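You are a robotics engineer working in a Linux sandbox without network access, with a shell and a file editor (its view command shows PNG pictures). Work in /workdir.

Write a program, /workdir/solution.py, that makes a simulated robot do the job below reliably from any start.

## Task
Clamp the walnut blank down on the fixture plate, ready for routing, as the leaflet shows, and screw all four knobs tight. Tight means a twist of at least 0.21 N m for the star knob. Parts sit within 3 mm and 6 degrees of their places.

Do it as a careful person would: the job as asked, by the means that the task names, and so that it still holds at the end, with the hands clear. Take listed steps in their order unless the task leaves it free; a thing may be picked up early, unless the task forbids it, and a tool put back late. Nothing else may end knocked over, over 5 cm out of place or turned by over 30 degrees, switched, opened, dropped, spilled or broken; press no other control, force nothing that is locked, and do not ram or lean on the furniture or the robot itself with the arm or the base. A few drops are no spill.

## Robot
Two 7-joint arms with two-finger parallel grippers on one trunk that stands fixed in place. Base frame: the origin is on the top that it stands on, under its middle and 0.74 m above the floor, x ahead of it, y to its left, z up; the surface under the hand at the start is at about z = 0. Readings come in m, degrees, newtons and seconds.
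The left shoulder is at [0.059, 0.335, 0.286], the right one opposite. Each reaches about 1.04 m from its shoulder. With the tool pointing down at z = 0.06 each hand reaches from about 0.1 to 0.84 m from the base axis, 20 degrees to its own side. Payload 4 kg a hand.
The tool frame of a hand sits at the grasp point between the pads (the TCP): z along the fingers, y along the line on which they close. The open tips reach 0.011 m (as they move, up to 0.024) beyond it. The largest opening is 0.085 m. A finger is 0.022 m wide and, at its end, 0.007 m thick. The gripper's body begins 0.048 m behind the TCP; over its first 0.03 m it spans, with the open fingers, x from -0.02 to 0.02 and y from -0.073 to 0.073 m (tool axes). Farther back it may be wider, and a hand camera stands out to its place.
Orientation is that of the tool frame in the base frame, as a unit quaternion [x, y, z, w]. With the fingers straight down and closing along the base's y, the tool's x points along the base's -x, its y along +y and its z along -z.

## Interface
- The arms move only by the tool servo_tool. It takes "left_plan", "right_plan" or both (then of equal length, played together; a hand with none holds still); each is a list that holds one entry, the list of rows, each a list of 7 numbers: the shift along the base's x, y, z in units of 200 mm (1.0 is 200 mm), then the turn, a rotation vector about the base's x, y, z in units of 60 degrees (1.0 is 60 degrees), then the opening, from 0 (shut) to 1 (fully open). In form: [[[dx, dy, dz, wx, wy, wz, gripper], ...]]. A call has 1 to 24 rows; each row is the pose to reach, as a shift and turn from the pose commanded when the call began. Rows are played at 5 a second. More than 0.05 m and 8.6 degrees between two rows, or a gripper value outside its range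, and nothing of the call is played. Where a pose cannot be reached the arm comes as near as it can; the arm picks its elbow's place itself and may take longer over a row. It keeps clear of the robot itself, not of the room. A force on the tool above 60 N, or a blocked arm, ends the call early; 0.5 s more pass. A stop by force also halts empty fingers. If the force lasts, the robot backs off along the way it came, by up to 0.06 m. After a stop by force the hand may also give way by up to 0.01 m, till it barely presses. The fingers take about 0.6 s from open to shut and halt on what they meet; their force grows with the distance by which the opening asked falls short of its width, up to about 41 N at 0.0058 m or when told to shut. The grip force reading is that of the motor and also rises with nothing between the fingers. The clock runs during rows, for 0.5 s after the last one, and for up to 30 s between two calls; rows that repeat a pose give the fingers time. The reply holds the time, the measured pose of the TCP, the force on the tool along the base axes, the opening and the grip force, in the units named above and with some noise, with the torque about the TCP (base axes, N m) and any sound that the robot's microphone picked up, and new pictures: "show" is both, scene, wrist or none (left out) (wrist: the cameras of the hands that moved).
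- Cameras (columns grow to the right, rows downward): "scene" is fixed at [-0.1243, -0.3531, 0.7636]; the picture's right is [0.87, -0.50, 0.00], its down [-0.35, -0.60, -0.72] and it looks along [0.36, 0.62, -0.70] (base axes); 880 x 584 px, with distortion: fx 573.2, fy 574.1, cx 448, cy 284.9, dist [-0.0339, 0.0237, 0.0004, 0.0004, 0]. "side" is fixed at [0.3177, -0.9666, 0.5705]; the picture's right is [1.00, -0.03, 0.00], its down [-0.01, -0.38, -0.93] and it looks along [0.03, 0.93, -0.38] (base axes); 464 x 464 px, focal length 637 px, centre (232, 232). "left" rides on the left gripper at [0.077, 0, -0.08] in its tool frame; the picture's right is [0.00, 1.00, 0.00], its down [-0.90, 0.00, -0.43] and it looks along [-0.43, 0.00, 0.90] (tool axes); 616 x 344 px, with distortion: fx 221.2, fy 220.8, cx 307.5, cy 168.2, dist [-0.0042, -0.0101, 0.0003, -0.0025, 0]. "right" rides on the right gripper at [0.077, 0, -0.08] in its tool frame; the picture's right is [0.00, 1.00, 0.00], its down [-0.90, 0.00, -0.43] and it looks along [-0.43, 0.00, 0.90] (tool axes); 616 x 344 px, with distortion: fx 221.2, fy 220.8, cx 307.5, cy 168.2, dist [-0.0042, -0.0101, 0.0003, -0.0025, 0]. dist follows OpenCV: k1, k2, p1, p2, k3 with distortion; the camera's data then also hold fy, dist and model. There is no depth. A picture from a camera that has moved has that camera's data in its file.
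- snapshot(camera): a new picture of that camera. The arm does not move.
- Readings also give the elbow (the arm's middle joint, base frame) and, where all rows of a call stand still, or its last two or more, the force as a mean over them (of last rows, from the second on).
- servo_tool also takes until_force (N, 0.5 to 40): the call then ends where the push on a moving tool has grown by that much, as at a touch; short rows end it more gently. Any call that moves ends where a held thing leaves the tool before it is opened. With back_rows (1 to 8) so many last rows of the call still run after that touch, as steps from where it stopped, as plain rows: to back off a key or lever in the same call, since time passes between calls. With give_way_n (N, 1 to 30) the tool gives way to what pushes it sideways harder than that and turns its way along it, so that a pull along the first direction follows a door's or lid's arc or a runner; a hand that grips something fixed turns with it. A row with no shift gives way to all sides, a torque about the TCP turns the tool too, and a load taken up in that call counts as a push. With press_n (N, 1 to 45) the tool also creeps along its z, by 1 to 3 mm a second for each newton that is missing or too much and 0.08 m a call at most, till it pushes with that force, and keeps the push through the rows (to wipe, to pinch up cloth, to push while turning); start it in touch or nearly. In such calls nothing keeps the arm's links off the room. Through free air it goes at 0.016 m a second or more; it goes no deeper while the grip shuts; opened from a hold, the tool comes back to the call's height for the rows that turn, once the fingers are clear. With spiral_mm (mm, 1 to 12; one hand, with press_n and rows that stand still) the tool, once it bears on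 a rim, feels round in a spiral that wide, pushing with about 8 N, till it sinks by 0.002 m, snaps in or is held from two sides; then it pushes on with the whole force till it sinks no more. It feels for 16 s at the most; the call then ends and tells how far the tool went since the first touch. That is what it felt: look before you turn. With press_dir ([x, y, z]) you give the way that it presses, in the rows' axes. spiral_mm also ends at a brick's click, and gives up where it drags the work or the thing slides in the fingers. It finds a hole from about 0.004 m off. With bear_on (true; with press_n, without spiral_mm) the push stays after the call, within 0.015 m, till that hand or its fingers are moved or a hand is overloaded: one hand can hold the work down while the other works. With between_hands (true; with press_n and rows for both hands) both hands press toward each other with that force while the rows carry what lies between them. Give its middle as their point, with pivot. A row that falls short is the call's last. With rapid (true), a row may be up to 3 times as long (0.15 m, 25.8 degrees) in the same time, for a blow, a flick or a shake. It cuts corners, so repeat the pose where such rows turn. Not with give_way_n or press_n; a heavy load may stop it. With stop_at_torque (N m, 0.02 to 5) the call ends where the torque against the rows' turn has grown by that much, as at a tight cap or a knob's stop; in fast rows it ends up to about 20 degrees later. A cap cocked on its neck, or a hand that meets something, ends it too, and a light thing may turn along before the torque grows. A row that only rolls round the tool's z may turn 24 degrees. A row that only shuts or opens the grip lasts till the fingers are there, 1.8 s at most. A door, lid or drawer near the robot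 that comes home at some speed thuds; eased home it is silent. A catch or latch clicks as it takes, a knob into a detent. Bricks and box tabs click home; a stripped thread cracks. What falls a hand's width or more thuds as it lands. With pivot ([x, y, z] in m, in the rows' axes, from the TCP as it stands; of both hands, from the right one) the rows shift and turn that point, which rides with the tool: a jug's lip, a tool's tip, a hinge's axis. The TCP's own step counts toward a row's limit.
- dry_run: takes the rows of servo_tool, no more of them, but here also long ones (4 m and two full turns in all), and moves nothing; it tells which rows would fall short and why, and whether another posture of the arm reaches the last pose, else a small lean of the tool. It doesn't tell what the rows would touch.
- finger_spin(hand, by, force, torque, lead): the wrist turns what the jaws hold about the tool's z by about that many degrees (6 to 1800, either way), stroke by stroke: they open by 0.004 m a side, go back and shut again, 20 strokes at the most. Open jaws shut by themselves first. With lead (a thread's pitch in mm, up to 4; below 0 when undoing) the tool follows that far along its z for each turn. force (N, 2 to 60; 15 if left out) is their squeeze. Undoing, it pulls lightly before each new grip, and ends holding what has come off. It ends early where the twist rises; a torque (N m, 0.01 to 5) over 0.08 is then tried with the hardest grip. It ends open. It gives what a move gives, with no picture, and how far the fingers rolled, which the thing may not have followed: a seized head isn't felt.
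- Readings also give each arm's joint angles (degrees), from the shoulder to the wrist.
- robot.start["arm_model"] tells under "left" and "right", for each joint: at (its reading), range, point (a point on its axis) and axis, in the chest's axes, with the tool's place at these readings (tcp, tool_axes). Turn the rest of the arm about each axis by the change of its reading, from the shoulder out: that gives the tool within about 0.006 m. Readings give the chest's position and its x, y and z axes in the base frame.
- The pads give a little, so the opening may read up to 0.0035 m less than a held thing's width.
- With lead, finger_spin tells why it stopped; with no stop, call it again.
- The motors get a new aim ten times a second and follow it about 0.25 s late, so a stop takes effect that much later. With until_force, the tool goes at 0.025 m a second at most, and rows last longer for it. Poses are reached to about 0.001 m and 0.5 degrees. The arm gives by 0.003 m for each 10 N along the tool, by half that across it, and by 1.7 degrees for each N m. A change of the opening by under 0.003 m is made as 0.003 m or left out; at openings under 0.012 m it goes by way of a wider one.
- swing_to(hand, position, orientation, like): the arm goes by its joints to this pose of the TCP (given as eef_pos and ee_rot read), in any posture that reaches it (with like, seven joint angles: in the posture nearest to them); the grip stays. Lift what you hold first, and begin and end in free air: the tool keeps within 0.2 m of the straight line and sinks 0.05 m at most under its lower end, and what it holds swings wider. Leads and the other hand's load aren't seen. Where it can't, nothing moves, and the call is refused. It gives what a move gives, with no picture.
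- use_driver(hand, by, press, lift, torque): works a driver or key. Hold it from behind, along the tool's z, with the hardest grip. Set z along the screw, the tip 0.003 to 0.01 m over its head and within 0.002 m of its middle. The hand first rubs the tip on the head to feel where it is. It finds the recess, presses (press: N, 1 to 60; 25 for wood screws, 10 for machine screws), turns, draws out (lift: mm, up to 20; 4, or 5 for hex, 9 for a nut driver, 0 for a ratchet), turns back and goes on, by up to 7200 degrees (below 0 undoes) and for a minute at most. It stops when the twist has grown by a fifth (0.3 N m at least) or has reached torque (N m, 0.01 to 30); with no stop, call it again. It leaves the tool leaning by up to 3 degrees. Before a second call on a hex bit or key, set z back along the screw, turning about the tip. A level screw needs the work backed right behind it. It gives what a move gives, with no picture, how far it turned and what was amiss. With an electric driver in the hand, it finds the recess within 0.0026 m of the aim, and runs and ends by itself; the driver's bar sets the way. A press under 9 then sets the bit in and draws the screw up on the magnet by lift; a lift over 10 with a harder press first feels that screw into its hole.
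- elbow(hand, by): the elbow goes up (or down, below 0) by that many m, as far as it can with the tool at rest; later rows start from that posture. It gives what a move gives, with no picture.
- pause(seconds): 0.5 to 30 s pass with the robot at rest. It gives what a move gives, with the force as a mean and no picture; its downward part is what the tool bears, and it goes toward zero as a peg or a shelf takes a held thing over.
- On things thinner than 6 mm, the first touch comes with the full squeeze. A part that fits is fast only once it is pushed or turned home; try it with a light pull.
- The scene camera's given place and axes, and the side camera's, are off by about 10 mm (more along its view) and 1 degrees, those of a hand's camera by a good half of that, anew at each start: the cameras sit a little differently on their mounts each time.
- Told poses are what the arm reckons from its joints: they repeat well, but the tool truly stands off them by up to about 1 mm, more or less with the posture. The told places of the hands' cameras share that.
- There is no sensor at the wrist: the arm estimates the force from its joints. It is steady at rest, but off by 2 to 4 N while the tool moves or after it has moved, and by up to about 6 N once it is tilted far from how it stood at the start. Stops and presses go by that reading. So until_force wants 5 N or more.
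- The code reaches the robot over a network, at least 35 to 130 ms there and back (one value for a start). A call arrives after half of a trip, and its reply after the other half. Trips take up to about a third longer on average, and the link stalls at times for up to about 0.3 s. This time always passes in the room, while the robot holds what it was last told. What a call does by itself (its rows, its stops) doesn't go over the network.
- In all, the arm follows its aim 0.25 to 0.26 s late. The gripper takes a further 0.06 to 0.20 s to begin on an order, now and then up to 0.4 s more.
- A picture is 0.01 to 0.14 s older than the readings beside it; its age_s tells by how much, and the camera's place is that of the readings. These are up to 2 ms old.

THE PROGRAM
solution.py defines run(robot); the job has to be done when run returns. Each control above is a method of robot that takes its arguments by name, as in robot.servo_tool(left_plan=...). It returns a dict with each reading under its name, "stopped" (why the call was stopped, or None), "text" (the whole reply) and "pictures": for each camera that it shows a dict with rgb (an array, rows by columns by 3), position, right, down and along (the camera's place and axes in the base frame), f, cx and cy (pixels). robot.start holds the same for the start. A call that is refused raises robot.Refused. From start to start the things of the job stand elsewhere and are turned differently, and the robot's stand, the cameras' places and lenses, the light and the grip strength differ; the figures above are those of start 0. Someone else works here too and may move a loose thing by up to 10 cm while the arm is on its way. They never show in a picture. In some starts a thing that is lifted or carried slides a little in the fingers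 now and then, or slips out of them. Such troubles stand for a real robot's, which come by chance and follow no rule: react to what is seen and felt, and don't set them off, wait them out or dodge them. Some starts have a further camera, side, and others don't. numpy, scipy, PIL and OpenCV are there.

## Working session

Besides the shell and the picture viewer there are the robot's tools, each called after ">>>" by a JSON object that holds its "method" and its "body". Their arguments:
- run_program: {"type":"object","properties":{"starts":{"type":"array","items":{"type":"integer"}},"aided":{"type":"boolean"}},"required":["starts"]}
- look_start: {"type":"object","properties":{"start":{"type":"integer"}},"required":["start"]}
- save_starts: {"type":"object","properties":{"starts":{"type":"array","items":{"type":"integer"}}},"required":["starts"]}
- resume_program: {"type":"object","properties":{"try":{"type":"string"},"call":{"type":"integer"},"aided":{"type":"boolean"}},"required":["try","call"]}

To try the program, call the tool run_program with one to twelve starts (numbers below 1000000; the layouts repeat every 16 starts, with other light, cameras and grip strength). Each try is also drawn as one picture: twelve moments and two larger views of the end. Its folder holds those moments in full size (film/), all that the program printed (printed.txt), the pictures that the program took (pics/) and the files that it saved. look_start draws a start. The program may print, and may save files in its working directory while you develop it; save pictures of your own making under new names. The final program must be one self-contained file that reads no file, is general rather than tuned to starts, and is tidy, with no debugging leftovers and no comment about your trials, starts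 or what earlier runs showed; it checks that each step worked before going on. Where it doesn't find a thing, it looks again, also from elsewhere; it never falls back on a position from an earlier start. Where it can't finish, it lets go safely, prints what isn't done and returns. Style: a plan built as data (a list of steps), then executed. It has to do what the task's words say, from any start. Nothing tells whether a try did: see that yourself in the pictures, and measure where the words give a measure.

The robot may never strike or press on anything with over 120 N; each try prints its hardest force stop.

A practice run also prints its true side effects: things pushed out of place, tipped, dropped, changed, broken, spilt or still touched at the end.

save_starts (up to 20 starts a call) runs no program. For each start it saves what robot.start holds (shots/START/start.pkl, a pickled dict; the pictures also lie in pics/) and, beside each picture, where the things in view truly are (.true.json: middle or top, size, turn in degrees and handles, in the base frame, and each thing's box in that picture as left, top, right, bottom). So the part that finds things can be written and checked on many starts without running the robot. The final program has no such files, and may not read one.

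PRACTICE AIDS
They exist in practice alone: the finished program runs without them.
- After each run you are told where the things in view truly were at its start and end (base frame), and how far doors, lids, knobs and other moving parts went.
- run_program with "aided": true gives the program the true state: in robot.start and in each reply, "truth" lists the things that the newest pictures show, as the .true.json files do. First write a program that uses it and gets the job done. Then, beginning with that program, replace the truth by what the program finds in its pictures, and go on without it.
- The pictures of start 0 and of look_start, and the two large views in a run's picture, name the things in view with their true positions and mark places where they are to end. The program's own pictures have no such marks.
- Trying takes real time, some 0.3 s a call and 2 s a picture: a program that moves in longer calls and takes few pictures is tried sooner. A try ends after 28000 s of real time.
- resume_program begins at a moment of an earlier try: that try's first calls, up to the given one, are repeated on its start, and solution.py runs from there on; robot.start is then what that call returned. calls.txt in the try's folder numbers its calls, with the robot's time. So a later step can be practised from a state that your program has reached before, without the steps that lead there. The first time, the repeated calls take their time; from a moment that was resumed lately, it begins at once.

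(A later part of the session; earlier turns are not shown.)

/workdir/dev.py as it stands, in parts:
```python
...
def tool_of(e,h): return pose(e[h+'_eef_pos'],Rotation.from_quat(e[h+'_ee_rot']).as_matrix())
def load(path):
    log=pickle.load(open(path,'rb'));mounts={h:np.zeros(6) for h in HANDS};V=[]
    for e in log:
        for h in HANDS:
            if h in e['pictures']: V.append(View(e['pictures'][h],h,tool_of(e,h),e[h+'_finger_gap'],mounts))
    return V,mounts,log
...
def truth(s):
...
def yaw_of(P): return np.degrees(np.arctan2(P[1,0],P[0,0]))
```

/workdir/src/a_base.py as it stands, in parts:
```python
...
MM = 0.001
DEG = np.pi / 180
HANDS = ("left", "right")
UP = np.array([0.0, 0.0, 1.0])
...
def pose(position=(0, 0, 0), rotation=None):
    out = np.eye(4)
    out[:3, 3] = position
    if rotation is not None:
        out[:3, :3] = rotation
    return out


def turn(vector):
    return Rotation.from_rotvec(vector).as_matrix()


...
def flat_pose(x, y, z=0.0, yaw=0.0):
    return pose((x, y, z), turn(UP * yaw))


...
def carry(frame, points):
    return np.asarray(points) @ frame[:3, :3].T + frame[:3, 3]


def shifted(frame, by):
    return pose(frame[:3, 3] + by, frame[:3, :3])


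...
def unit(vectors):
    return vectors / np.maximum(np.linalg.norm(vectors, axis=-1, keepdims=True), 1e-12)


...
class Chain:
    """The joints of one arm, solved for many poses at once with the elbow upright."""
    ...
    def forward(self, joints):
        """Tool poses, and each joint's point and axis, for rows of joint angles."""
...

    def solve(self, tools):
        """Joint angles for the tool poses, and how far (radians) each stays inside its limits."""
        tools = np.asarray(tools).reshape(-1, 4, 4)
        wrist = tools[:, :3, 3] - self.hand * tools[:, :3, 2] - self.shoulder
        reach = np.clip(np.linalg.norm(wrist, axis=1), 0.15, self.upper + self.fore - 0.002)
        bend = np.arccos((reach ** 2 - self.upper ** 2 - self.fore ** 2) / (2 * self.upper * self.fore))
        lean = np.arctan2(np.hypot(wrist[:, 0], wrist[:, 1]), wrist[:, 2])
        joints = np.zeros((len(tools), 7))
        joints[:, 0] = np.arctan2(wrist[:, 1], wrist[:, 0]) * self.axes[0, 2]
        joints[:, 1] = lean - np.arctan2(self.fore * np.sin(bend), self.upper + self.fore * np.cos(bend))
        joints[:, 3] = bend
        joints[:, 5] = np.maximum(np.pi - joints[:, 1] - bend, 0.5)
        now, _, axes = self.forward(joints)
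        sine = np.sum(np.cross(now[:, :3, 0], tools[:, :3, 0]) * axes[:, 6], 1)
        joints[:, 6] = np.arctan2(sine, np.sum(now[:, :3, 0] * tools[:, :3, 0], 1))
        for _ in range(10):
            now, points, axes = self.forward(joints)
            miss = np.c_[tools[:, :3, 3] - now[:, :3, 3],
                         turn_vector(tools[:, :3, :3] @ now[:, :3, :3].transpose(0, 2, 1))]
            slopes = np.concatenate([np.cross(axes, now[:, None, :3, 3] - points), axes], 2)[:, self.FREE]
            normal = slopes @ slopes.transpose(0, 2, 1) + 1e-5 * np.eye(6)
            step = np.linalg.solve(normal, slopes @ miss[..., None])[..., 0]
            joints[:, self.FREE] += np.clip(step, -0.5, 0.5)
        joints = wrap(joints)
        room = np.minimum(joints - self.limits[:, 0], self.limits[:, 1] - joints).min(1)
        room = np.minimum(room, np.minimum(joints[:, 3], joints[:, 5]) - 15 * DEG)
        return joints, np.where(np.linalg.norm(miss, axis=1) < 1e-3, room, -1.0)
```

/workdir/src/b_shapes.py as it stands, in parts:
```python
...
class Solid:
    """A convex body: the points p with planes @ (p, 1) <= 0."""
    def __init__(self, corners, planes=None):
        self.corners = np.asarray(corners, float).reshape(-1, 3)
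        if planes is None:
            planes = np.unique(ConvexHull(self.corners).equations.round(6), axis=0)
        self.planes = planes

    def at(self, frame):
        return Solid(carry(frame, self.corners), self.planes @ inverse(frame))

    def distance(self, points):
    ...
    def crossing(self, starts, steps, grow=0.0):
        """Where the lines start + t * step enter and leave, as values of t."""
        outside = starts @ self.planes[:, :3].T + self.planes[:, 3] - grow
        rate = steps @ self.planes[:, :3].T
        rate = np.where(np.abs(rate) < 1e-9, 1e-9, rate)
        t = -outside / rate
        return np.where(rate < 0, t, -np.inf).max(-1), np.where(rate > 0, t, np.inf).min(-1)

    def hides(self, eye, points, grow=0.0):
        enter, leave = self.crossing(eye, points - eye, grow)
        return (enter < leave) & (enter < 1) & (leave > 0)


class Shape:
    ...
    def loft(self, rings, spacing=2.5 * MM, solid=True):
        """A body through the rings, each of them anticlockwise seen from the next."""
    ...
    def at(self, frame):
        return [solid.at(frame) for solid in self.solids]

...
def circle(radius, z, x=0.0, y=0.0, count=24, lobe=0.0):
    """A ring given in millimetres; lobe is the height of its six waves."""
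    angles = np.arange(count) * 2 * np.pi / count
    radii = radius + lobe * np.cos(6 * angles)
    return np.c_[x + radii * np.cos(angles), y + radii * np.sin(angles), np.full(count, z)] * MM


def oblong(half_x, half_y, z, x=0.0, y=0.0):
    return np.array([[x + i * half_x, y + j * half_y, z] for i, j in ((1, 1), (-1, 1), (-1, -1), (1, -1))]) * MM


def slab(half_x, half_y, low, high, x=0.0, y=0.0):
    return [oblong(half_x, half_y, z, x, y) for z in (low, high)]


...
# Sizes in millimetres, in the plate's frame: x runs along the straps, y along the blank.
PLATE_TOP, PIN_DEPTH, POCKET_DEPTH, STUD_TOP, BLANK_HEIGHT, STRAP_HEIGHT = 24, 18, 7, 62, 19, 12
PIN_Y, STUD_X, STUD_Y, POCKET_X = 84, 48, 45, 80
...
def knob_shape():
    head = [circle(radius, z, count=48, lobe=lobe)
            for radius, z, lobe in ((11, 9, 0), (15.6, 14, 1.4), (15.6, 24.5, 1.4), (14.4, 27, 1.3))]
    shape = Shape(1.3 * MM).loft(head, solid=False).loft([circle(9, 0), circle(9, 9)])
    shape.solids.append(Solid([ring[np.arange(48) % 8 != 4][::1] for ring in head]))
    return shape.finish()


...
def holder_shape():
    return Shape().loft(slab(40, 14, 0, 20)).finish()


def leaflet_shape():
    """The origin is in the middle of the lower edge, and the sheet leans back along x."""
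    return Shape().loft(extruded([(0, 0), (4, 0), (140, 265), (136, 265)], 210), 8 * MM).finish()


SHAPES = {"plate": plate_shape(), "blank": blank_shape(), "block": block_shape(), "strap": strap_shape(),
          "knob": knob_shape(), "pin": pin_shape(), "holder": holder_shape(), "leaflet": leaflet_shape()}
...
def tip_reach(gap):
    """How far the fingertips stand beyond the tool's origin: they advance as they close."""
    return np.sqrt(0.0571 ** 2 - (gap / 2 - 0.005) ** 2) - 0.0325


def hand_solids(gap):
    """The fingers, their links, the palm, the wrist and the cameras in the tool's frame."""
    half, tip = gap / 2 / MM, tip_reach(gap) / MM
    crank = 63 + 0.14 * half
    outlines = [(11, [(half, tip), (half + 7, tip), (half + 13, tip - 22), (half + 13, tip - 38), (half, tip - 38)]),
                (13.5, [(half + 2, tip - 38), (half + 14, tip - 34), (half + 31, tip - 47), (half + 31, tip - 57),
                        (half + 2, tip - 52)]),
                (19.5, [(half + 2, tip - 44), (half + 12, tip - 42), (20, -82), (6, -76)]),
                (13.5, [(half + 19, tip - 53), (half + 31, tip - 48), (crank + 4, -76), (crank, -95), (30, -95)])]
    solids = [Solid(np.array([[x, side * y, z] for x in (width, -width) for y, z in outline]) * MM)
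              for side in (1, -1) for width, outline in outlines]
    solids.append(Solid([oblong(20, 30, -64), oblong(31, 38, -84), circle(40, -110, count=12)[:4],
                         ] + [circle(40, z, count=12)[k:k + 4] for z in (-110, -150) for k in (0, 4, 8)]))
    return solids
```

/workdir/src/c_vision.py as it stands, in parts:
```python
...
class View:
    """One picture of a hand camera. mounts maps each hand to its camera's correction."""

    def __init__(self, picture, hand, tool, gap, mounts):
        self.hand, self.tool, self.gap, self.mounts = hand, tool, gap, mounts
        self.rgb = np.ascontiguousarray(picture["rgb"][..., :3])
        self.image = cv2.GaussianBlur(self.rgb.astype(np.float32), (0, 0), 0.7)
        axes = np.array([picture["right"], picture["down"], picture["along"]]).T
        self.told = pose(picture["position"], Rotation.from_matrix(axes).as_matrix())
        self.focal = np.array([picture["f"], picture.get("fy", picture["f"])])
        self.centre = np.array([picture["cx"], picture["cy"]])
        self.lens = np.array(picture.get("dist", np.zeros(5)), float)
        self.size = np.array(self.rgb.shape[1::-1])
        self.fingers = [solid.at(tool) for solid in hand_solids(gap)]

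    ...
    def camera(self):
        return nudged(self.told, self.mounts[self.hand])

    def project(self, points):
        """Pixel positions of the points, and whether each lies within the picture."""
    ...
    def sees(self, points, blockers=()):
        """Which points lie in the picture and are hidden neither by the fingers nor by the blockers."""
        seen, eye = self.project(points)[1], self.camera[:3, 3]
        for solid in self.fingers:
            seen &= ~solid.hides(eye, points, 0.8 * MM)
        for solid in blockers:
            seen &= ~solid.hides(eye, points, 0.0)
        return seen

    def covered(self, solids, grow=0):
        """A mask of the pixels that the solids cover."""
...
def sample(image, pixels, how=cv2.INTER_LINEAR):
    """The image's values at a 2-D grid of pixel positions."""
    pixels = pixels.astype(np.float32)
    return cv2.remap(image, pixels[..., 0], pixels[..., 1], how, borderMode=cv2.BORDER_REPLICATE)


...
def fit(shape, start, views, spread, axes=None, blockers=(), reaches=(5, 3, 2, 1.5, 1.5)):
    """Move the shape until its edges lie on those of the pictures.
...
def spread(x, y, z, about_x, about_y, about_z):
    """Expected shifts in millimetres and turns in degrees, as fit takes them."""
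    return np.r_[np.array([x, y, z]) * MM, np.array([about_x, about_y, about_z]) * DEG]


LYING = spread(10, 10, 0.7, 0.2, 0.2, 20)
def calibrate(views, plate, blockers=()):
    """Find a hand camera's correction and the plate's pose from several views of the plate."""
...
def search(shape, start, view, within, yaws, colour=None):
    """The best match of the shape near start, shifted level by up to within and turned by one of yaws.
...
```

View /workdir/v/a.png

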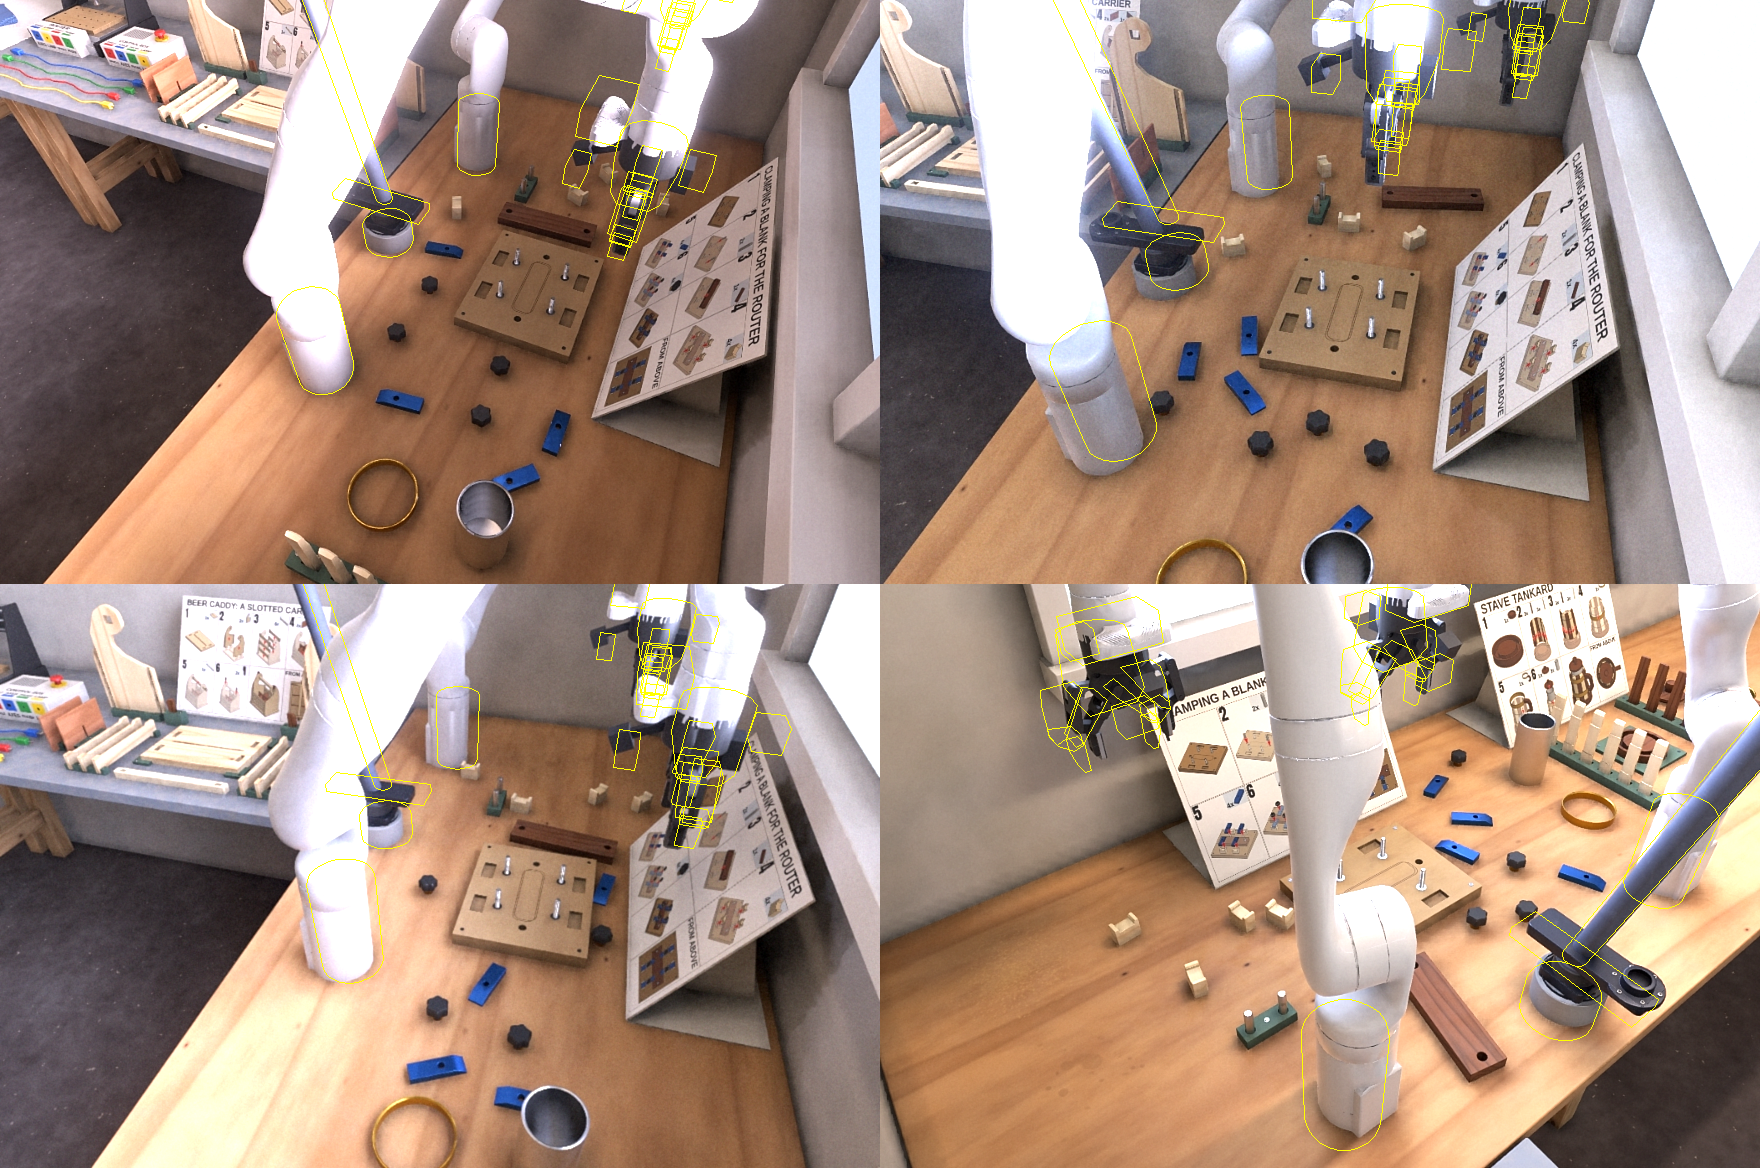

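```bash
cd /workdir; python3 - <<'E'
s=open('src/b_shapes.py').read()
s=s.replace("((11, 9, 0), (15.6, 14, 1.4), (15.6, 24.5, 1.4), (14.4, 27, 1.3))","((13, 11.5, 0), (15.4, 13, 1.3), (15.4, 24, 1.3), (13, 27, 1.2))")
s=s.replace("loft([circle(9, 0), circle(9, 9)])","loft([circle(9, 0), circle(9, 11.5)])").replace("Solid([ring[np.arange(48) % 8 != 4][::1] for ring in head])","Solid([ring[np.isin(np.arange(48) % 8, (0, 1, 7))] for ring in head])")
s=s.replace("slab(40, 14, 0, 20)","slab(40, 14, 0, 17)").replace("[(0, 0), (4, 0), (140, 265), (136, 265)], 210)","[(0, 1), (3, 0), (147, 264), (144, 265)], 211)").replace("24, 18, 7, 62, 19, 12","24, 18, 7, 61.5, 19, 12")
open('src/b_shapes.py','w').write(s)
E
cat > src/d_find.py <<'E'


# ---------------------------------------------------------------- finding things

class Grid:
    """Level cells over the bench: rows run along x and columns along y."""

    def __init__(self, pitch, low=(-0.14, -0.85), high=(0.86, 1.2)):
        self.pitch, self.low = pitch, np.array(low)
        self.shape = tuple(np.ceil((np.array(high) - low) / pitch).astype(int))

    def points(self, height):
        cells = np.moveaxis(np.indices(self.shape), 0, -1)
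        return np.concatenate([self.place(cells), np.full(self.shape + (1,), height)], -1)

    def place(self, cells):
        return self.low + (np.asarray(cells) + 0.5) * self.pitch

    def cells(self, points):
        cells = np.clip((points[..., :2] - self.low) / self.pitch, 0, np.array(self.shape) - 1).astype(int)
        return cells[..., 0], cells[..., 1]


def find_plate(views):
    """The plate's pose, found by the dark pattern of its pockets and holes, or None."""
    grid, shape, found = Grid(3 * MM), SHAPES["plate"], []
    pattern = Grid(3 * MM, (-0.105, -0.105), (0.105, 0.105)).points(0)
    for view in views:
        pixels, inside = view.project(grid.points(PLATE_TOP * MM))
        shade = np.log(view.image.sum(2) + 30)
        level = sample(shade, pixels)
        dents = np.clip(cv2.morphologyEx(level, cv2.MORPH_CLOSE, np.ones((11, 11))) - level, 0, 0.35) * inside
        matches = []
        for yaw in np.arange(-90, 90, 6) * DEG:
            x, y = np.abs(pattern @ turn(UP * yaw) / MM).transpose(2, 0, 1)[:2]
            dark = (np.abs(x - POCKET_X) < 10.6) & (np.abs(y - STUD_Y) < 20.6) | (np.hypot(x, y - PIN_Y) < 6.2)
            match = cv2.matchTemplate(dents.astype(np.float32), dark.astype(np.float32), cv2.TM_CCOEFF_NORMED)
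            cell = np.unravel_index(np.argmax(match), match.shape)
            matches.append((match[cell], flat_pose(*grid.place(np.add(cell, (len(dark) - 1) / 2)), yaw=yaw)))
        match, start = max(matches, key=lambda item: item[0])
        if match > 0.35:
            start = search(shape, start, view, 0.006, np.arange(-4, 5) * DEG)[1]
            seen = fit(shape, start, [view], spread(8, 8, 4, 0.7, 0.7, 3), reaches=(3, 2, 1.5))
            found.append((seen.support * seen.visible, seen.pose))
    score, plate = max(found, key=lambda item: item[0], default=(0, None))
    return flat_pose(*plate[:2, 3], yaw=np.arctan2(plate[1, 0], plate[0, 0])) if score > 0.45 else None


def tints(view):
    """Redness, blueness and brightness (logarithms) of each pixel against those of the bench's wood."""
    if not hasattr(view, "tints"):
        red, green, blue = np.log(view.image + 8).transpose(2, 0, 1)
        red, blue = red - green, blue - green
        warmth = red - blue
        wood = (warmth > 0.6 * np.percentile(warmth, 85)) & ~view.covered(view.fingers, 3)
        wood &= green > np.median(green[wood]) - 0.5
        small = [cv2.resize(a, None, fx=1 / 8, fy=1 / 8, interpolation=cv2.INTER_AREA)
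                 for a in (wood * green, wood.astype(np.float32))]
        light, weight = (cv2.GaussianBlur(a, (0, 0), 3) for a in small)
        light = cv2.resize((light + 0.02 * np.median(green[wood])) / (weight + 0.02), tuple(view.size))
        view.tints = red - np.median(red[wood]), blue - np.median(blue[wood]), green - light
    return view.tints
E
cat > t4.py <<'E'
from dev import *
data={}
for s in (17,26,30,21):
    V,m,log=load(f'runs/007_start{s}/log.pkl');t=time.time()
    P=find_plate(V);print(s,P[:2,3]*1000,yaw_of(P),time.time()-t)
    for h in HANDS:
        Q,d=calibrate([v for v in V if v.hand==h],P);print('  ',h,Q[:3,3]*1000,round(yaw_of(Q),2),m[h][:3]*1000,m[h][3:]/DEG,round(d*1000,2))
        if h=='left':PL=Q
    data[s]=(V,PL)
for s in range(16):
    st=pickle.load(open(f'shots/{s}/start.pkl','rb'));m={h:np.zeros(6) for h in HANDS}
    V=[View(st['pictures'][h],h,tool_of(st,h),0.085,m) for h in HANDS];P=find_plate(V);print(s,None if P is None else (P[:2,3]*1000,round(yaw_of(P),1)),end='; ')
    data[s]=(V,P)
pickle.dump({s:(d[0][0].mounts,d[1]) for s,d in data.items()},open('cal.pkl','wb'))
S={}
for s,(V,P) in data.items():
    T=truth(s);pins=[p for k,p in T if k=='pin'];T=T+[('holder',flat_pose(*((pins[0]+pins[1])/2)[:2,3],0,np.pi/2))]
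    for v in V:
        tt=np.stack(tints(v),-1)
        for k,Q in T:
            if k=='pin':continue
            sc,Q2=search(SHAPES[k],Q,v,0.012,[0])
            top=carry(Q2,{'block':[[0,0,.026],[.005,0,.026],[.016,0,.033]],'strap':[[-.02,0,.012],[.012,0,.012],[-.035,0,.012]],'knob':[[0,0,.027],[.005,0,.027],[0,.005,.027]],'blank':[[0,0,.019],[.04,.01,.019],[-.04,0,.019]],'holder':[[.011,0,.017],[-.011,0,.017],[0,.009,.017]]}[k])
            if sc>0.5 and v.sees(top).all(): S.setdefault(k,[]).append(np.median(sample(tt,v.project(top)[0][None])[0],0))
            ring=carry(Q2,[[0,.045,0],[0,-.045,0]])
            if v.sees(ring).all(): S.setdefault('table',[]).extend(sample(tt,v.project(ring)[0][None])[0])
        if P is not None:
            top=carry(P,[[0,0,.024],[.08,0,.024],[-.08,0,.024]])
            if v.sees(top).all(): S.setdefault('plate',[]).append(np.median(sample(tt,v.project(top)[0][None])[0],0))
print()
for k,a in S.items(): print(k,len(a),*np.percentile(a,[1,10,50,90,99],axis=0).T)
E
python3 t4.py
```

```text
17 [313.33 -33.79] -0.43266933390125245 1.194267749786377
   left [318.01 -31.15   0.12] 0.09 [3.41 2.35 3.37] [ 0.02  0.09 -0.58] 0.48
   right [319.16 -29.59  -0.01] 0.11 [-2.29 -2.01  2.4 ] [ 0.22 -0.35 -0.01] 0.77
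26 [ 314.35 -134.6 ] -0.11461917829365292 1.1811761856079102
   left [ 319.03 -130.85    0.09] -0.02 [0.67 1.94 1.26] [-0.22  0.44 -0.  ] 0.5
   right [ 320.52 -129.64   -0.09] 0.12 [-2.45  0.8  -7.09] [ 0.41  0.48 -0.19] 0.48
30 [372.   415.25] 0.48205873339772604 1.1972801685333252
   left [370.94 420.49  -0.05] 0.21 [ -5.13   5.63 -10.82] [ 0.33 -0.04  0.26] 0.79
   right [370.07 415.19  -0.05] 0.22 [ 0.01  2.35 -5.27] [-0.06 -0.78 -0.32] 4.93
21 [321.76 -33.5 ] -0.06087336133668447 1.2295258045196533
   left [320.24 -31.17  -0.03] -0.31 [-0.7  -2.49  5.96] [ 0.42 -0.12  0.22] 0.64
   right [319.53 -29.43  -0.07] 0.04 [ 0.24  1.82 -0.77] [-0.35  0.76 -1.07] 0.48
0 (array([373.15, 212.21]), np.float64(0.2)); 1 None; 2 (array([321.76, -28.12]), np.float64(0.0)); 3 (array([320.78, -28.11]), np.float64(-0.1)); 4 (array([320.49, -24.58]), np.float64(-0.7)); 5 (array([315.07, -26.25]), np.float64(0.5)); 6 (array([317.02, -29.36]), np.float64(-0.2)); 7 (array([320.61,  75.59]), np.float64(0.2)); 8 (array([319.66, -36.23]), np.float64(-0.3)); 9 (array([318.78,  66.05]), np.float64(0.1)); 10 (array([ 321.98, -133.87]), np.float64(-0.2)); 11 (array([309.24, -29.93]), np.float64(0.1)); 12 (array([ 313.66, -132.69]), np.float64(0.5)); 13 (array([373.61, 215.59]), np.float64(0.3)); 14 (array([359.12, 429.05]), np.float64(0.2)); 15 (array([ 324.13, -133.36]), np.float64(-0.4)); 
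blank 40 [0.04 0.07 0.12 0.15 0.17] [-0.04  0.01  0.06  0.13  0.15] [-0.59 -0.48 -0.32 -0.13 -0.08]
table 942 [-0.3  -0.1  -0.    0.04  0.11] [-0.11 -0.04  0.01  0.1   0.35] [-0.67 -0.17  0.03  0.15  0.6 ]
strap 136 [-1.01 -0.98 -0.91 -0.8  -0.51] [0.59 0.8  0.89 0.96 0.98] [-0.96 -0.68 -0.34 -0.06  0.13]
block 134 [-0.32 -0.3  -0.19 -0.17 -0.12] [0.04 0.1  0.15 0.21 0.32] [0.37 0.46 0.53 0.6  0.69]
knob 139 [-0.31 -0.29 -0.25 -0.22 -0.18] [0.25 0.3  0.35 0.39 0.43] [-0.93 -0.82 -0.6  -0.36 -0.17]
plate 40 [-0.15 -0.13 -0.08 -0.07 -0.06] [0.01 0.02 0.03 0.1  0.13] [0.05 0.08 0.1  0.23 0.29]
holder 26 [-0.52 -0.48 -0.43 -0.13 -0.1 ] [0.08 0.14 0.21 0.26 0.32] [-0.5  -0.17 -0.12 -0.07 -0.04]
```

>>> {"method": "save_starts", "body": {"starts": [32,33,34,35,36,37,38,39,40,41,42,43,44,45,46,47,48,49,50,51]}}

```text
shots/32: start.pkl, pics/000_scene.true.json, pics/000_right.true.json, pics/000_left.true.json, pics/000_side.true.json
shots/33: start.pkl, pics/000_scene.true.json, pics/000_right.true.json, pics/000_left.true.json, pics/000_side.true.json
shots/34: start.pkl, pics/000_scene.true.json, pics/000_right.true.json, pics/000_left.true.json, pics/000_side.true.json
shots/35: start.pkl, pics/000_scene.true.json, pics/000_right.true.json, pics/000_left.true.json, pics/000_side.true.json
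shots/36: start.pkl, pics/000_scene.true.json, pics/000_right.true.json, pics/000_left.true.json, pics/000_side.true.json
shots/37: start.pkl, pics/000_scene.true.json, pics/000_right.true.json, pics/000_left.true.json, pics/000_side.true.json
shots/38: start.pkl, pics/000_scene.true.json, pics/000_right.true.json, pics/000_left.true.json, pics/000_side.true.json
shots/39: start.pkl, pics/000_scene.true.json, pics/000_right.true.json, pics/000_left.true.json, pics/000_side.true.json
shots/40: start.pkl, pics/000_scene.true.json, pics/000_right.true.json, pics/000_left.true.json, pics/000_side.true.json
shots/41: start.pkl, pics/000_scene.true.json, pics/000_right.true.json, pics/000_left.true.json, pics/000_side.true.json
shots/42: start.pkl, pics/000_scene.true.json, pics/000_right.true.json, pics/000_left.true.json, pics/000_side.true.json
shots/43: start.pkl, pics/000_scene.true.json, pics/000_right.true.json, pics/000_left.true.json, pics/000_side.true.json
shots/44: start.pkl, pics/000_scene.true.json, pics/000_right.true.json, pics/000_left.true.json, pics/000_side.true.json
shots/45: start.pkl, pics/000_scene.true.json, pics/000_right.true.json, pics/000_left.true.json, pics/000_side.true.json
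shots/46: start.pkl, pics/000_scene.true.json, pics/000_right.true.json, pics/000_left.true.json, pics/000_side.true.json
shots/47: start.pkl, pics/000_scene.true.json, pics/000_right.true.json, pics/000_left.true.json, pics/000_side.true.json
shots/48: start.pkl, pics/000_scene.true.json, pics/000_right.true.json, pics/000_left.true.json, pics/000_side.true.json
shots/49: start.pkl, pics/000_scene.true.json, pics/000_right.true.json, pics/000_left.true.json, pics/000_side.true.json
shots/50: start.pkl, pics/000_scene.true.json, pics/000_right.true.json, pics/000_left.true.json, pics/000_side.true.json
shots/51: start.pkl, pics/000_scene.true.json, pics/000_right.true.json, pics/000_left.true.json, pics/000_side.true.json
```

```bash
cd /workdir; python3 - <<'E'
s=open('src/b_shapes.py').read()
i=s.index('def hand_solids')
s=s[:i]+'''def finger_solids(gap):
    """The fingers and their links in the tool's frame."""
    half, tip = gap / 2 / MM, tip_reach(gap) / MM
    crank = 63 + 0.14 * half
    outlines = [(11, [(half, tip), (half + 7, tip), (half + 13, tip - 22), (half + 13, tip - 38), (half, tip - 38)]),
                (13.5, [(half + 2, tip - 38), (half + 14, tip - 34), (half + 31, tip - 47), (half + 31, tip - 57),
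                        (half + 2, tip - 52)]),
                (19.5, [(half + 2, tip - 44), (half + 12, tip - 42), (20, -82), (6, -76)]),
                (13.5, [(half + 19, tip - 53), (half + 31, tip - 48), (crank + 4, -76), (crank, -95), (30, -95)])]
    return [Solid(np.array([[x, side * y, z] for x in (width, -width) for y, z in outline]) * MM)
            for side in (1, -1) for width, outline in outlines]


def rod(a, b, radius):
    """An eight-sided body round the line from a to b."""
    along = unit(b - a)
    across = unit(np.cross(along, [0.6, 0.64, 0.48]))
    ring = turn(np.outer(np.arange(8) * np.pi / 4, along)) @ across * radius * 1.08
    return Solid(np.vstack([a + ring, b + ring]))


PALM = Solid(np.vstack([oblong(20, 30, -64), oblong(31, 38, -84), circle(40, -110, count=12), circle(42, -150, count=12)]))
HOUSINGS = [Solid(slab(17, 22, -118, -72, 90)), Solid(slab(25, 12, -140, -105, 60)), Solid(slab(19, 22, -148, -98, -57)),
            Solid(slab(24, 46, -195, -145, 64)), Solid([circle(46, z, count=12) for z in (-150, -350)])]
MAST = (np.array([0.0, 0.0, 0.1]), np.array([-0.18, 0.0, 0.8]), 0.02)
TRUNK = [Solid([circle(48, 0, count=16), circle(48, 50, count=16)]), Solid(slab(35, 30, 50, 90)),
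         Solid(slab(88, 26, 82, 104, -18)), rod(*MAST)]
ARM_RADIUS = 0.05
'''
open('src/b_shapes.py','w').write(s)
s=open('src/c_vision.py').read()
s=s.replace("def __init__(self, picture, hand, tool, gap, mounts):","def __init__(self, picture, hand, tool, gap, mounts, arms=()):")
s=s.replace("        self.fingers = [solid.at(tool) for solid in hand_solids(gap)]","        self.fingers = [solid.at(tool) for solid in finger_solids(gap) + [PALM]]\n        self.robot = self.fingers + TRUNK + list(arms)")
s=s.replace("for solid in self.fingers:\n            seen","for solid in self.robot:\n            seen").replace("neither by the fingers nor","neither by the robot nor")
open('src/c_vision.py','w').write(s)
s=open('src/b_shapes.py').read()
s=s.replace("""        self.planes = planes

""","""        self.planes = planes
        self.middle = (self.corners.min(0) + self.corners.max(0)) / 2
        self.radius = np.linalg.norm(self.corners - self.middle, axis=1).max()

""",1)
s=s.replace("""        enter, leave = self.crossing(eye, points - eye, grow)
        return (enter < leave) & (enter < 1) & (leave > 0)
""","""        rays, hidden = points - eye, np.zeros(len(points), bool)
        along = np.clip(rays @ (self.middle - eye) / np.sum(rays * rays, 1), 0, 1)
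        near = np.sum((eye + along[:, None] * rays - self.middle) ** 2, 1) < (self.radius + 2 * MM) ** 2
        if near.any():
            enter, leave = self.crossing(eye, rays[near], grow)
            hidden[near] = (enter < leave) & (enter < 1) & (leave > 0)
        return hidden
""")
open('src/b_shapes.py','w').write(s)
s=open('src/a_base.py').read()
s=s.replace('''    def solve(self, tools):''','''    def links(self, joints):
        """The foot, shoulder, elbow, wrist and a point over the palm, for rows of joint angles."""
        tools, points, _ = self.forward(joints)
        foot = points[:, 0] * [1, 1, 0]
        return np.stack([foot, points[:, 1], points[:, 3], points[:, 5], tools[:, :3, 3] - 0.1 * tools[:, :3, 2]], 1)

    def solve(self, tools):''')
open('src/a_base.py','w').write(s)
s=open('dev.py').read()
s=s.replace("""    for e in log:
        for h in HANDS:
            if h in e['pictures']: V.append(View(e['pictures'][h],h,tool_of(e,h),e[h+'_finger_gap'],mounts))""","""    for e in log: V+=views_of(e,mounts)""")
s=s.replace("def load(path):","""_st=pickle.load(open('/workdir/shots/0/start.pkl','rb'));CH={h:Chain(_st['arm_model'][h],np.array(_st['chest position'])) for h in HANDS}
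def views_of(e,mounts):
    V=[]
    for h in HANDS:
        if h in e['pictures']:
            arms=[]
            for g in HANDS:
                L=CH[g].links(np.radians(e[g+'_joint angles']))[0]
                arms+=[rod(L[k],L[k+1],ARM_RADIUS) for k in range(3 if g==h else 4)]
                if g!=h: arms+=[s.at(tool_of(e,g)) for s in finger_solids(0.085)+[PALM]+HOUSINGS[:4]]
            V.append(View(e['pictures'][h],h,tool_of(e,h),e[h+'_finger_gap'],mounts,arms))
    return V
def load(path):""")
open('dev.py','w').write(s)
E
cat >> src/d_find.py <<'E'


def ramp(values, low, high):
    return np.clip((values - low) / (high - low), 0, 1).astype(np.float32)


def colour_map(view, kind):
    """How well each pixel's colour suits that kind of thing, from 0 to 1."""
    red, blue, light = tints(view)
    grey = blue - red
    if kind == "strap":
        return ramp(grey, 0.85, 1.25)
    if kind == "knob":
        return ramp(grey, 0.25, 0.42) * ramp(grey, 1.1, 0.9) * ramp(light, 0.1, -0.2) * ramp(red + blue, -0.12, -0.03)
    if kind == "holder":
        return ramp(red + blue, -0.04, -0.14) * ramp(red, -0.22, -0.32) * ramp(grey, 1.2, 1.0)
    if kind == "blank":
        return ramp(red + blue, 0.04, 0.13) * ramp(grey, 0.3, 0.15) * ramp(light, 0.05, -0.1)
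    width = 0.1 * view.focal[0] / view.camera[2, 3]
    small = cv2.resize(view.rgb[..., 2], None, fx=15 / width, fy=15 / width, interpolation=cv2.INTER_AREA)
    around = cv2.resize(cv2.medianBlur(small, 15), tuple(view.size)).astype(np.float32)
    paler = ramp(np.log((view.image[..., 2] + 8) / (around + 8)), 0.08, 0.28)
    return paler * ramp(grey, 0.02, 0.16) * ramp(grey, 0.75, 0.55) if kind == "block" else paler * ramp(grey, 0.3, 0.45)


def mosaic(views, maps, grid, height, blockers=()):
    """The mean of the views' maps over the cells of a level, and how many views see each cell."""
    points, total, count = grid.points(height), 0.0, 0.0
    for view, values in zip(views, maps):
        pixels, inside = view.project(points)
        hidden = view.covered(view.robot + list(blockers), 1).astype(np.float32)
        seen = inside & (sample(hidden, pixels) < 0.5)
        total, count = total + seen * sample(values, pixels), count + seen
    return (total / np.maximum(count, 1)).astype(np.float32), count


def peaks(values, apart, least, most):
    """Up to most cells of the highest values above least, at least apart cells from each other."""
    values, found = values.copy(), []
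    while len(found) < most and values.max() > least:
        found.append(np.unravel_index(np.argmax(values), values.shape))
        cv2.circle(values, (int(found[-1][1]), int(found[-1][0])), round(apart), -1.0, -1)
    return found


@dataclass(eq=False)
class Thing:
    kind: str
    pose: np.ndarray
    score: float = 1.0
    placed: bool = False

    @property
    def shape(self):
        return SHAPES[self.kind]

    @property
    def middle(self):
        return carry(self.pose, self.shape.middle)

    def solids(self):
        return self.shape.at(self.pose)


def inner_colour(thing, views, maps, blockers=()):
    """How well the pixels inside the thing's outline suit its colour."""
    shape, values = thing.shape, []
    for view, colour in zip(views, maps):
        points = carry(thing.pose, shape.middle + 0.7 * (shape.points[::3] - shape.middle))
        points = points[view.sees(points, blockers) & (points[:, 2] >= thing.middle[2])]
        if len(points):
            values.extend(sample(colour, view.project(points)[0][None])[0])
    return float(np.mean(values)) if values else 0.0


# For each kind: the radius of its patch of colour, the reach of the search round it, and the turns to try.
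LOOKS = {"strap": (0.014, 0.018, np.arange(0, 360, 10)), "knob": (0.012, 0.009, np.arange(0, 60, 12)),
         "block": (0.012, 0.012, np.arange(0, 180, 12)), "blank": (0.05, 0.03, np.arange(0, 180, 6)),
         "holder": (0.022, 0.015, np.arange(0, 180, 8))}


def find_things(kind, views, blockers=(), most=8):
    """Things of that kind which stand upright on the bench, the likeliest first."""
    shape, grid, (radius, within, yaws) = SHAPES[kind], Grid(3 * MM), LOOKS[kind]
    maps = [colour_map(view, kind) for view in views]
    height = 0.85 * shape.corners[:, 2].max()
    level, _ = mosaic(views, maps, grid, height, [solid for solid in blockers if solid.radius > 0.1])
    heat = cv2.GaussianBlur(level, (0, 0), 0.6 * radius / grid.pitch)
    heat -= 0.7 * cv2.GaussianBlur(level, (0, 0), 2.5 * radius / grid.pitch)
    found = []
    for cell in peaks(heat, (shape.radius + 0.006) / grid.pitch, 0.16, most):
        start = flat_pose(*(grid.place(cell) - shape.middle[:2]))
        ring = carry(start, shape.middle) + circle(shape.radius / MM * 0.7, 0, count=12)
        ranks = [view.sees(ring, blockers).mean() ** 3 * unit(view.camera[:3, 3] - ring[0])[2]
                 / np.linalg.norm(view.camera[:3, 3] - ring[0]) for view in views]
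        order = [k for k in np.argsort(ranks)[::-1][:4] if ranks[k] > 0.2 * max(ranks)]
        if not order:
            continue
        _, start = search(shape, start, views[order[0]], within, yaws * DEG, maps[order[0]])
        thing = judge(kind, start, [views[k] for k in order], [maps[k] for k in order], blockers)
        found.append(thing)
    found.sort(key=lambda thing: -thing.score)
    return [thing for k, thing in enumerate(found)
            if not any(np.linalg.norm(thing.middle - other.middle) < 0.7 * shape.radius for other in found[:k])]


def judge(kind, start, views, maps, blockers=()):
    """The thing fitted to the views, scored by its edges and its colour. A strap is tried both ways round."""
    shape, middle = SHAPES[kind], carry(start, SHAPES[kind].middle)
    starts = [start] + [pose(middle, turn(UP * np.pi)) @ shifted(start, -middle)] * (kind == "strap")
    seen = max((fit(shape, start, views, LYING, None, blockers, (3, 2, 1.5, 1.5)) for start in starts),
               key=lambda seen: seen.support)
    thing = Thing(kind, seen.pose)
    colour = inner_colour(thing, views, maps, blockers)
    thing.score = seen.support * min(1.0, 0.3 + colour) * min(1.0, 0.4 + seen.visible)
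    return thing
E
cat > t5.py <<'E'
from dev import *
cal=pickle.load(open('cal.pkl','rb'))
def check(s,V,P,tol):
    T=truth(s);pins=[p for k,p in T if k=='pin'];T=T+[('holder',flat_pose(*((pins[0]+pins[1])/2)[:2,3],0,np.pi/2))]
    out=[];t=time.time()
    for kind in LOOKS:
        F=find_things(kind,V,SHAPES['plate'].at(P) if P is not None else []);G=[Thing(k,p) for k,p in T if k==kind];tp=[];fp=[]
        for f in F:
            g=min(G,key=lambda g:np.linalg.norm(g.middle-f.middle)) if G else None
            if g and np.linalg.norm(g.middle-f.middle)<tol:
                per={'strap':360,'knob':60}.get(kind,180);dy=(yaw_of(f.pose)-yaw_of(g.pose)+per/2)%per-per/2
                tp.append('%d%s'%(f.score*100,'(%.0f°)'%dy if abs(dy)>6 else ''));G.remove(g)
            elif f.score>0.3: fp.append('%d@%.2f,%.2f'%(f.score*100,*f.middle[:2]))
        miss=[g for g in G if any(v.sees(carry(g.pose,g.shape.corners)).mean()>0.9 for v in V)]
        out.append(kind[:3]+' '+' '.join(tp)+(' FP '+' '.join(fp) if fp else '')+(' MISS '+' '.join('%.2f,%.2f'%tuple(g.middle[:2]) for g in miss) if miss else ''))
    print(s,' | '.join(out),'%.0fs'%(time.time()-t))
if __name__=='__main__':
  for s in (17,26,30,21):
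    V,m,log=load(f'runs/007_start{s}/log.pkl');m.update(cal[s][0]);check(s,V,cal[s][1],0.006)
  for s in list(range(32,52)):
    st=pickle.load(open(f'shots/{s}/start.pkl','rb'));m={h:np.zeros(6) for h in HANDS}
    V=views_of(st,m)
    for v in V[:1] if s%2 else V[1:]: check(s,[v],None,0.02)
E
python3 t5.py
```

```text
17 str 89 85 84 75 FP 60@0.08,-0.02 | kno 89 85 73 72 FP 34@-0.10,0.67 | blo 81 77 76 74 FP 45@0.70,0.47 39@0.50,-0.64 37@0.50,-0.74 34@0.50,-0.55 | bla 77 FP 38@0.75,-0.85 | hol 89 FP 53@0.38,-0.78 45@0.22,-0.59 44@0.34,-0.59 40@0.26,-0.59 32@0.26,-0.70 5s
26 str 87 85 80 72 | kno 86 86 79 77 FP 34@-0.10,-0.03 31@-0.10,-0.70 | blo 83 82 76 71 FP 49@0.38,-0.78 45@0.33,-0.78 44@0.50,0.06 | bla 82 | hol 79 FP 58@0.22,-0.69 57@0.29,-0.69 54@0.34,-0.69 43@0.36,-0.77 5s
30 str 81 76 66 53 | kno 71 68 63 43 FP 42@0.67,0.65 | blo 72 67 FP 37@0.71,0.40 36@0.73,-0.69 36@0.65,-0.47 34@0.81,0.45 34@0.56,-0.27 MISS 0.06,0.66 0.22,0.59 | bla 89 FP 49@0.87,0.68 | hol 73 FP 70@-0.12,0.75 60@-0.13,0.89 47@-0.10,0.68 45@0.39,-0.14 38@0.32,-0.14 5s
21 str 89 85 82 78 | kno 87 85 FP 40@-0.10,-0.69 33@-0.15,0.49 31@0.86,0.93 30@-0.10,0.04 MISS 0.60,-0.34 0.54,-0.31 | blo 73 72 65 56 FP 46@0.50,-0.74 34@0.57,-0.62 31@0.67,-0.73 30@0.64,-0.52 | bla 67 FP 37@0.26,0.17 30@0.32,-0.77 | hol 80 FP 69@0.38,-0.70 58@0.22,-0.59 55@0.38,-0.77 53@0.27,-0.59 41@0.34,-0.59 32@0.26,-0.70 5s
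32 str 96 93 89 | kno 89 FP 52@0.82,0.68 40@0.79,0.63 40@0.83,0.71 39@0.86,0.74 37@0.86,-0.66 | blo 85 83 82 81 FP 59@0.53,0.06 52@0.61,0.19 46@0.63,0.36 45@0.66,-0.38 | bla  | hol  FP 65@0.25,0.49 55@0.33,-0.44 50@0.27,-0.35 46@0.40,-0.34 44@0.31,-0.35 42@0.36,-0.35 3s
33 str 81 55 | kno 81 FP 53@0.68,-0.56 52@0.80,-0.20 50@0.78,-0.18 49@0.72,-0.13 43@0.68,-0.53 41@0.56,-0.05 MISS 0.56,-0.30 | blo 90 FP 54@0.68,0.20 52@0.71,0.20 41@0.64,0.20 40@0.46,0.18 37@0.86,0.20 32@0.46,0.10 30@0.63,-0.51 | bla 85 | hol  2s
34 str 74 70 | kno  FP 34@0.59,0.00 34@0.58,-0.59 | blo 80 FP 42@0.49,0.06 40@0.50,-0.75 36@0.57,-0.62 34@0.66,-0.71 33@0.49,0.14 MISS 0.54,0.22 | bla 81 | hol  FP 74@0.37,-0.73 49@0.33,-0.60 48@0.29,-0.60 41@0.26,-0.70 2s
35 str 53(-172°) | kno 87 82 FP 49@0.68,0.20 47@0.60,-0.13 45@0.69,0.52 45@0.78,0.59 41@0.68,0.13 35@0.68,0.68 | blo 75 65 FP 43@0.50,0.13 36@0.69,0.56 35@0.54,0.13 33@0.64,-0.43 31@0.67,-0.08 | bla 84 | hol  2s
36 str 90 88 66 FP 31@0.65,0.14 | kno 89 88 FP 57@0.65,-0.00 37@0.75,-0.24 35@0.52,-0.53 34@0.86,-0.28 34@0.81,-0.26 32@0.47,-0.64 | blo 87 79 78 FP 41@0.51,-0.64 33@0.50,0.17 33@0.57,0.21 | bla 94 | hol 87 FP 56@0.35,-0.60 2s
37 str 45 41(-180°) | kno  FP 55@0.63,-0.12 35@0.71,0.17 30@0.70,0.17 MISS 0.60,-0.34 0.54,-0.31 | blo 84 74 FP 47@0.49,0.16 41@0.48,-0.21 39@0.56,0.16 35@0.49,0.08 35@0.70,0.56 | bla 77 | hol  2s
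38 str 76 | kno 84 83 FP 47@0.86,-0.17 43@0.56,0.05 31@0.51,-0.53 31@0.52,-0.54 | blo  FP 44@0.48,-0.09 35@0.82,-0.42 31@0.48,-0.05 | bla  | hol  1s
39 str 80 78 78 | kno 85 80 79 FP 48@0.74,0.70 39@0.69,0.30 36@0.82,-0.32 32@0.58,0.11 | blo 80 74 70 FP 49@0.74,-0.20 41@0.81,0.89 32@0.56,0.13 MISS 0.44,0.12 | bla 86 | hol 80 2s
40 str 94 | kno 89 89 FP 50@0.59,0.10 34@0.40,-0.62 31@0.52,-0.54 | blo 80 70 FP 38@0.48,0.19 35@0.73,0.51 33@0.69,-0.74 | bla 74 | hol  FP 45@0.38,-0.70 43@0.28,-0.60 41@0.34,-0.60 2s
41 str  | kno  FP 40@0.82,0.55 39@0.86,0.57 36@0.61,-0.03 | blo 74 70 56 FP 36@0.51,-0.02 | bla  | hol  1s
42 str 89 87 | kno 87 83 FP 59@0.62,-0.04 37@0.52,-0.63 32@0.44,-0.69 30@0.55,-0.67 | blo 70 FP 47@0.50,0.06 36@0.50,-0.02 35@0.79,0.40 34@0.58,-0.34 33@0.63,-0.64 | bla 86 | hol  FP 44@0.32,-0.69 2s
43 str  | kno  FP 56@0.87,0.51 44@0.57,-0.05 40@0.82,0.49 39@0.78,0.47 39@0.65,0.43 35@0.70,0.21 MISS 0.65,-0.25 | blo 60 FP 45@0.47,0.13 44@0.47,0.21 42@0.47,-0.03 41@0.47,0.10 | bla  FP 57@0.35,0.15 | hol  1s
44 str 88 88 | kno 84 FP 46@0.86,0.07 42@0.69,-0.54 | blo  FP 40@0.74,-0.12 38@0.71,-0.85 36@0.49,-0.02 36@0.50,-0.72 30@0.49,-0.20 | bla  | hol  2s
45 str 89 82 | kno 93 85 84 FP 50@0.74,0.35 45@0.67,0.05 33@0.72,0.92 30@0.73,0.41 | blo 81 76 FP 52@0.75,0.74 49@0.76,0.34 48@0.54,0.33 47@0.54,0.25 45@0.54,0.21 43@0.54,0.16 | bla 63 FP 50@0.89,-0.15 | hol 82 2s
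46 str 86 | kno 88 87 83 83 FP 46@0.70,0.72 46@0.85,0.26 40@0.69,0.36 37@0.76,-0.11 | blo  FP 55@0.77,0.20 54@0.43,-0.20 52@0.26,-0.20 40@0.73,-0.67 39@0.62,-0.44 30@0.54,0.62 30@0.61,-0.55 | bla  FP 39@0.44,-0.54 36@0.53,-0.56 30@0.35,-0.51 | hol  FP 70@0.27,-0.14 55@0.27,-0.43 54@0.34,-0.14 47@0.37,-0.43 45@0.41,-0.43 44@0.43,-0.25 44@0.48,-0.43 38@0.33,-0.25 3s
47 str  | kno  FP 40@0.70,0.07 38@0.70,0.33 | blo  FP 46@0.46,0.01 39@0.46,0.10 34@0.72,-0.08 31@0.83,0.01 30@0.67,0.06 | bla 66 | hol  2s
48 str 88 87 75 | kno 88 FP 43@0.79,0.66 43@0.68,-0.36 42@0.80,0.68 36@0.82,0.71 33@0.56,-0.27 31@0.85,0.75 | blo 77 71 FP 48@0.63,0.38 43@0.52,0.07 40@0.58,-0.43 34@0.73,-0.14 | bla  | hol  FP 48@0.27,-0.34 43@0.39,-0.43 41@0.41,-0.34 39@0.34,-0.34 33@0.38,-0.33 2s
49 str 82 | kno 86 76(6°) FP 43@0.85,0.37 43@0.56,-0.03 39@0.70,-0.55 39@0.70,-0.57 MISS 0.56,-0.30 | blo  FP 48@0.69,0.26 41@0.70,-0.04 39@0.64,0.25 38@0.46,0.11 38@0.46,0.18 33@0.71,0.42 32@0.72,-0.19 MISS 0.52,0.26 | bla 87 | hol  1s
50 str 94 84 | kno  FP 42@0.61,-0.02 40@0.53,-0.55 37@0.52,-0.54 35@0.66,0.67 34@0.43,-0.60 33@0.47,-0.60 31@0.42,-0.62 | blo 80 FP 51@0.79,0.11 39@0.70,0.68 37@0.57,-0.29 36@0.48,0.13 34@0.59,-0.64 31@0.66,0.05 MISS 0.54,0.22 | bla 85 FP 63@0.24,0.14 38@0.40,0.15 | hol 59 FP 47@0.39,-0.71 46@0.31,-0.61 46@0.22,-0.61 41@0.19,-0.61 41@0.36,-0.61 2s
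51 str  | kno  FP 43@0.82,0.69 40@0.70,0.55 39@0.70,0.12 37@0.67,0.68 36@0.71,0.17 35@0.86,0.73 35@0.52,0.14 | blo 78 FP 30@0.49,0.03 | bla 77 | hol  1s
```

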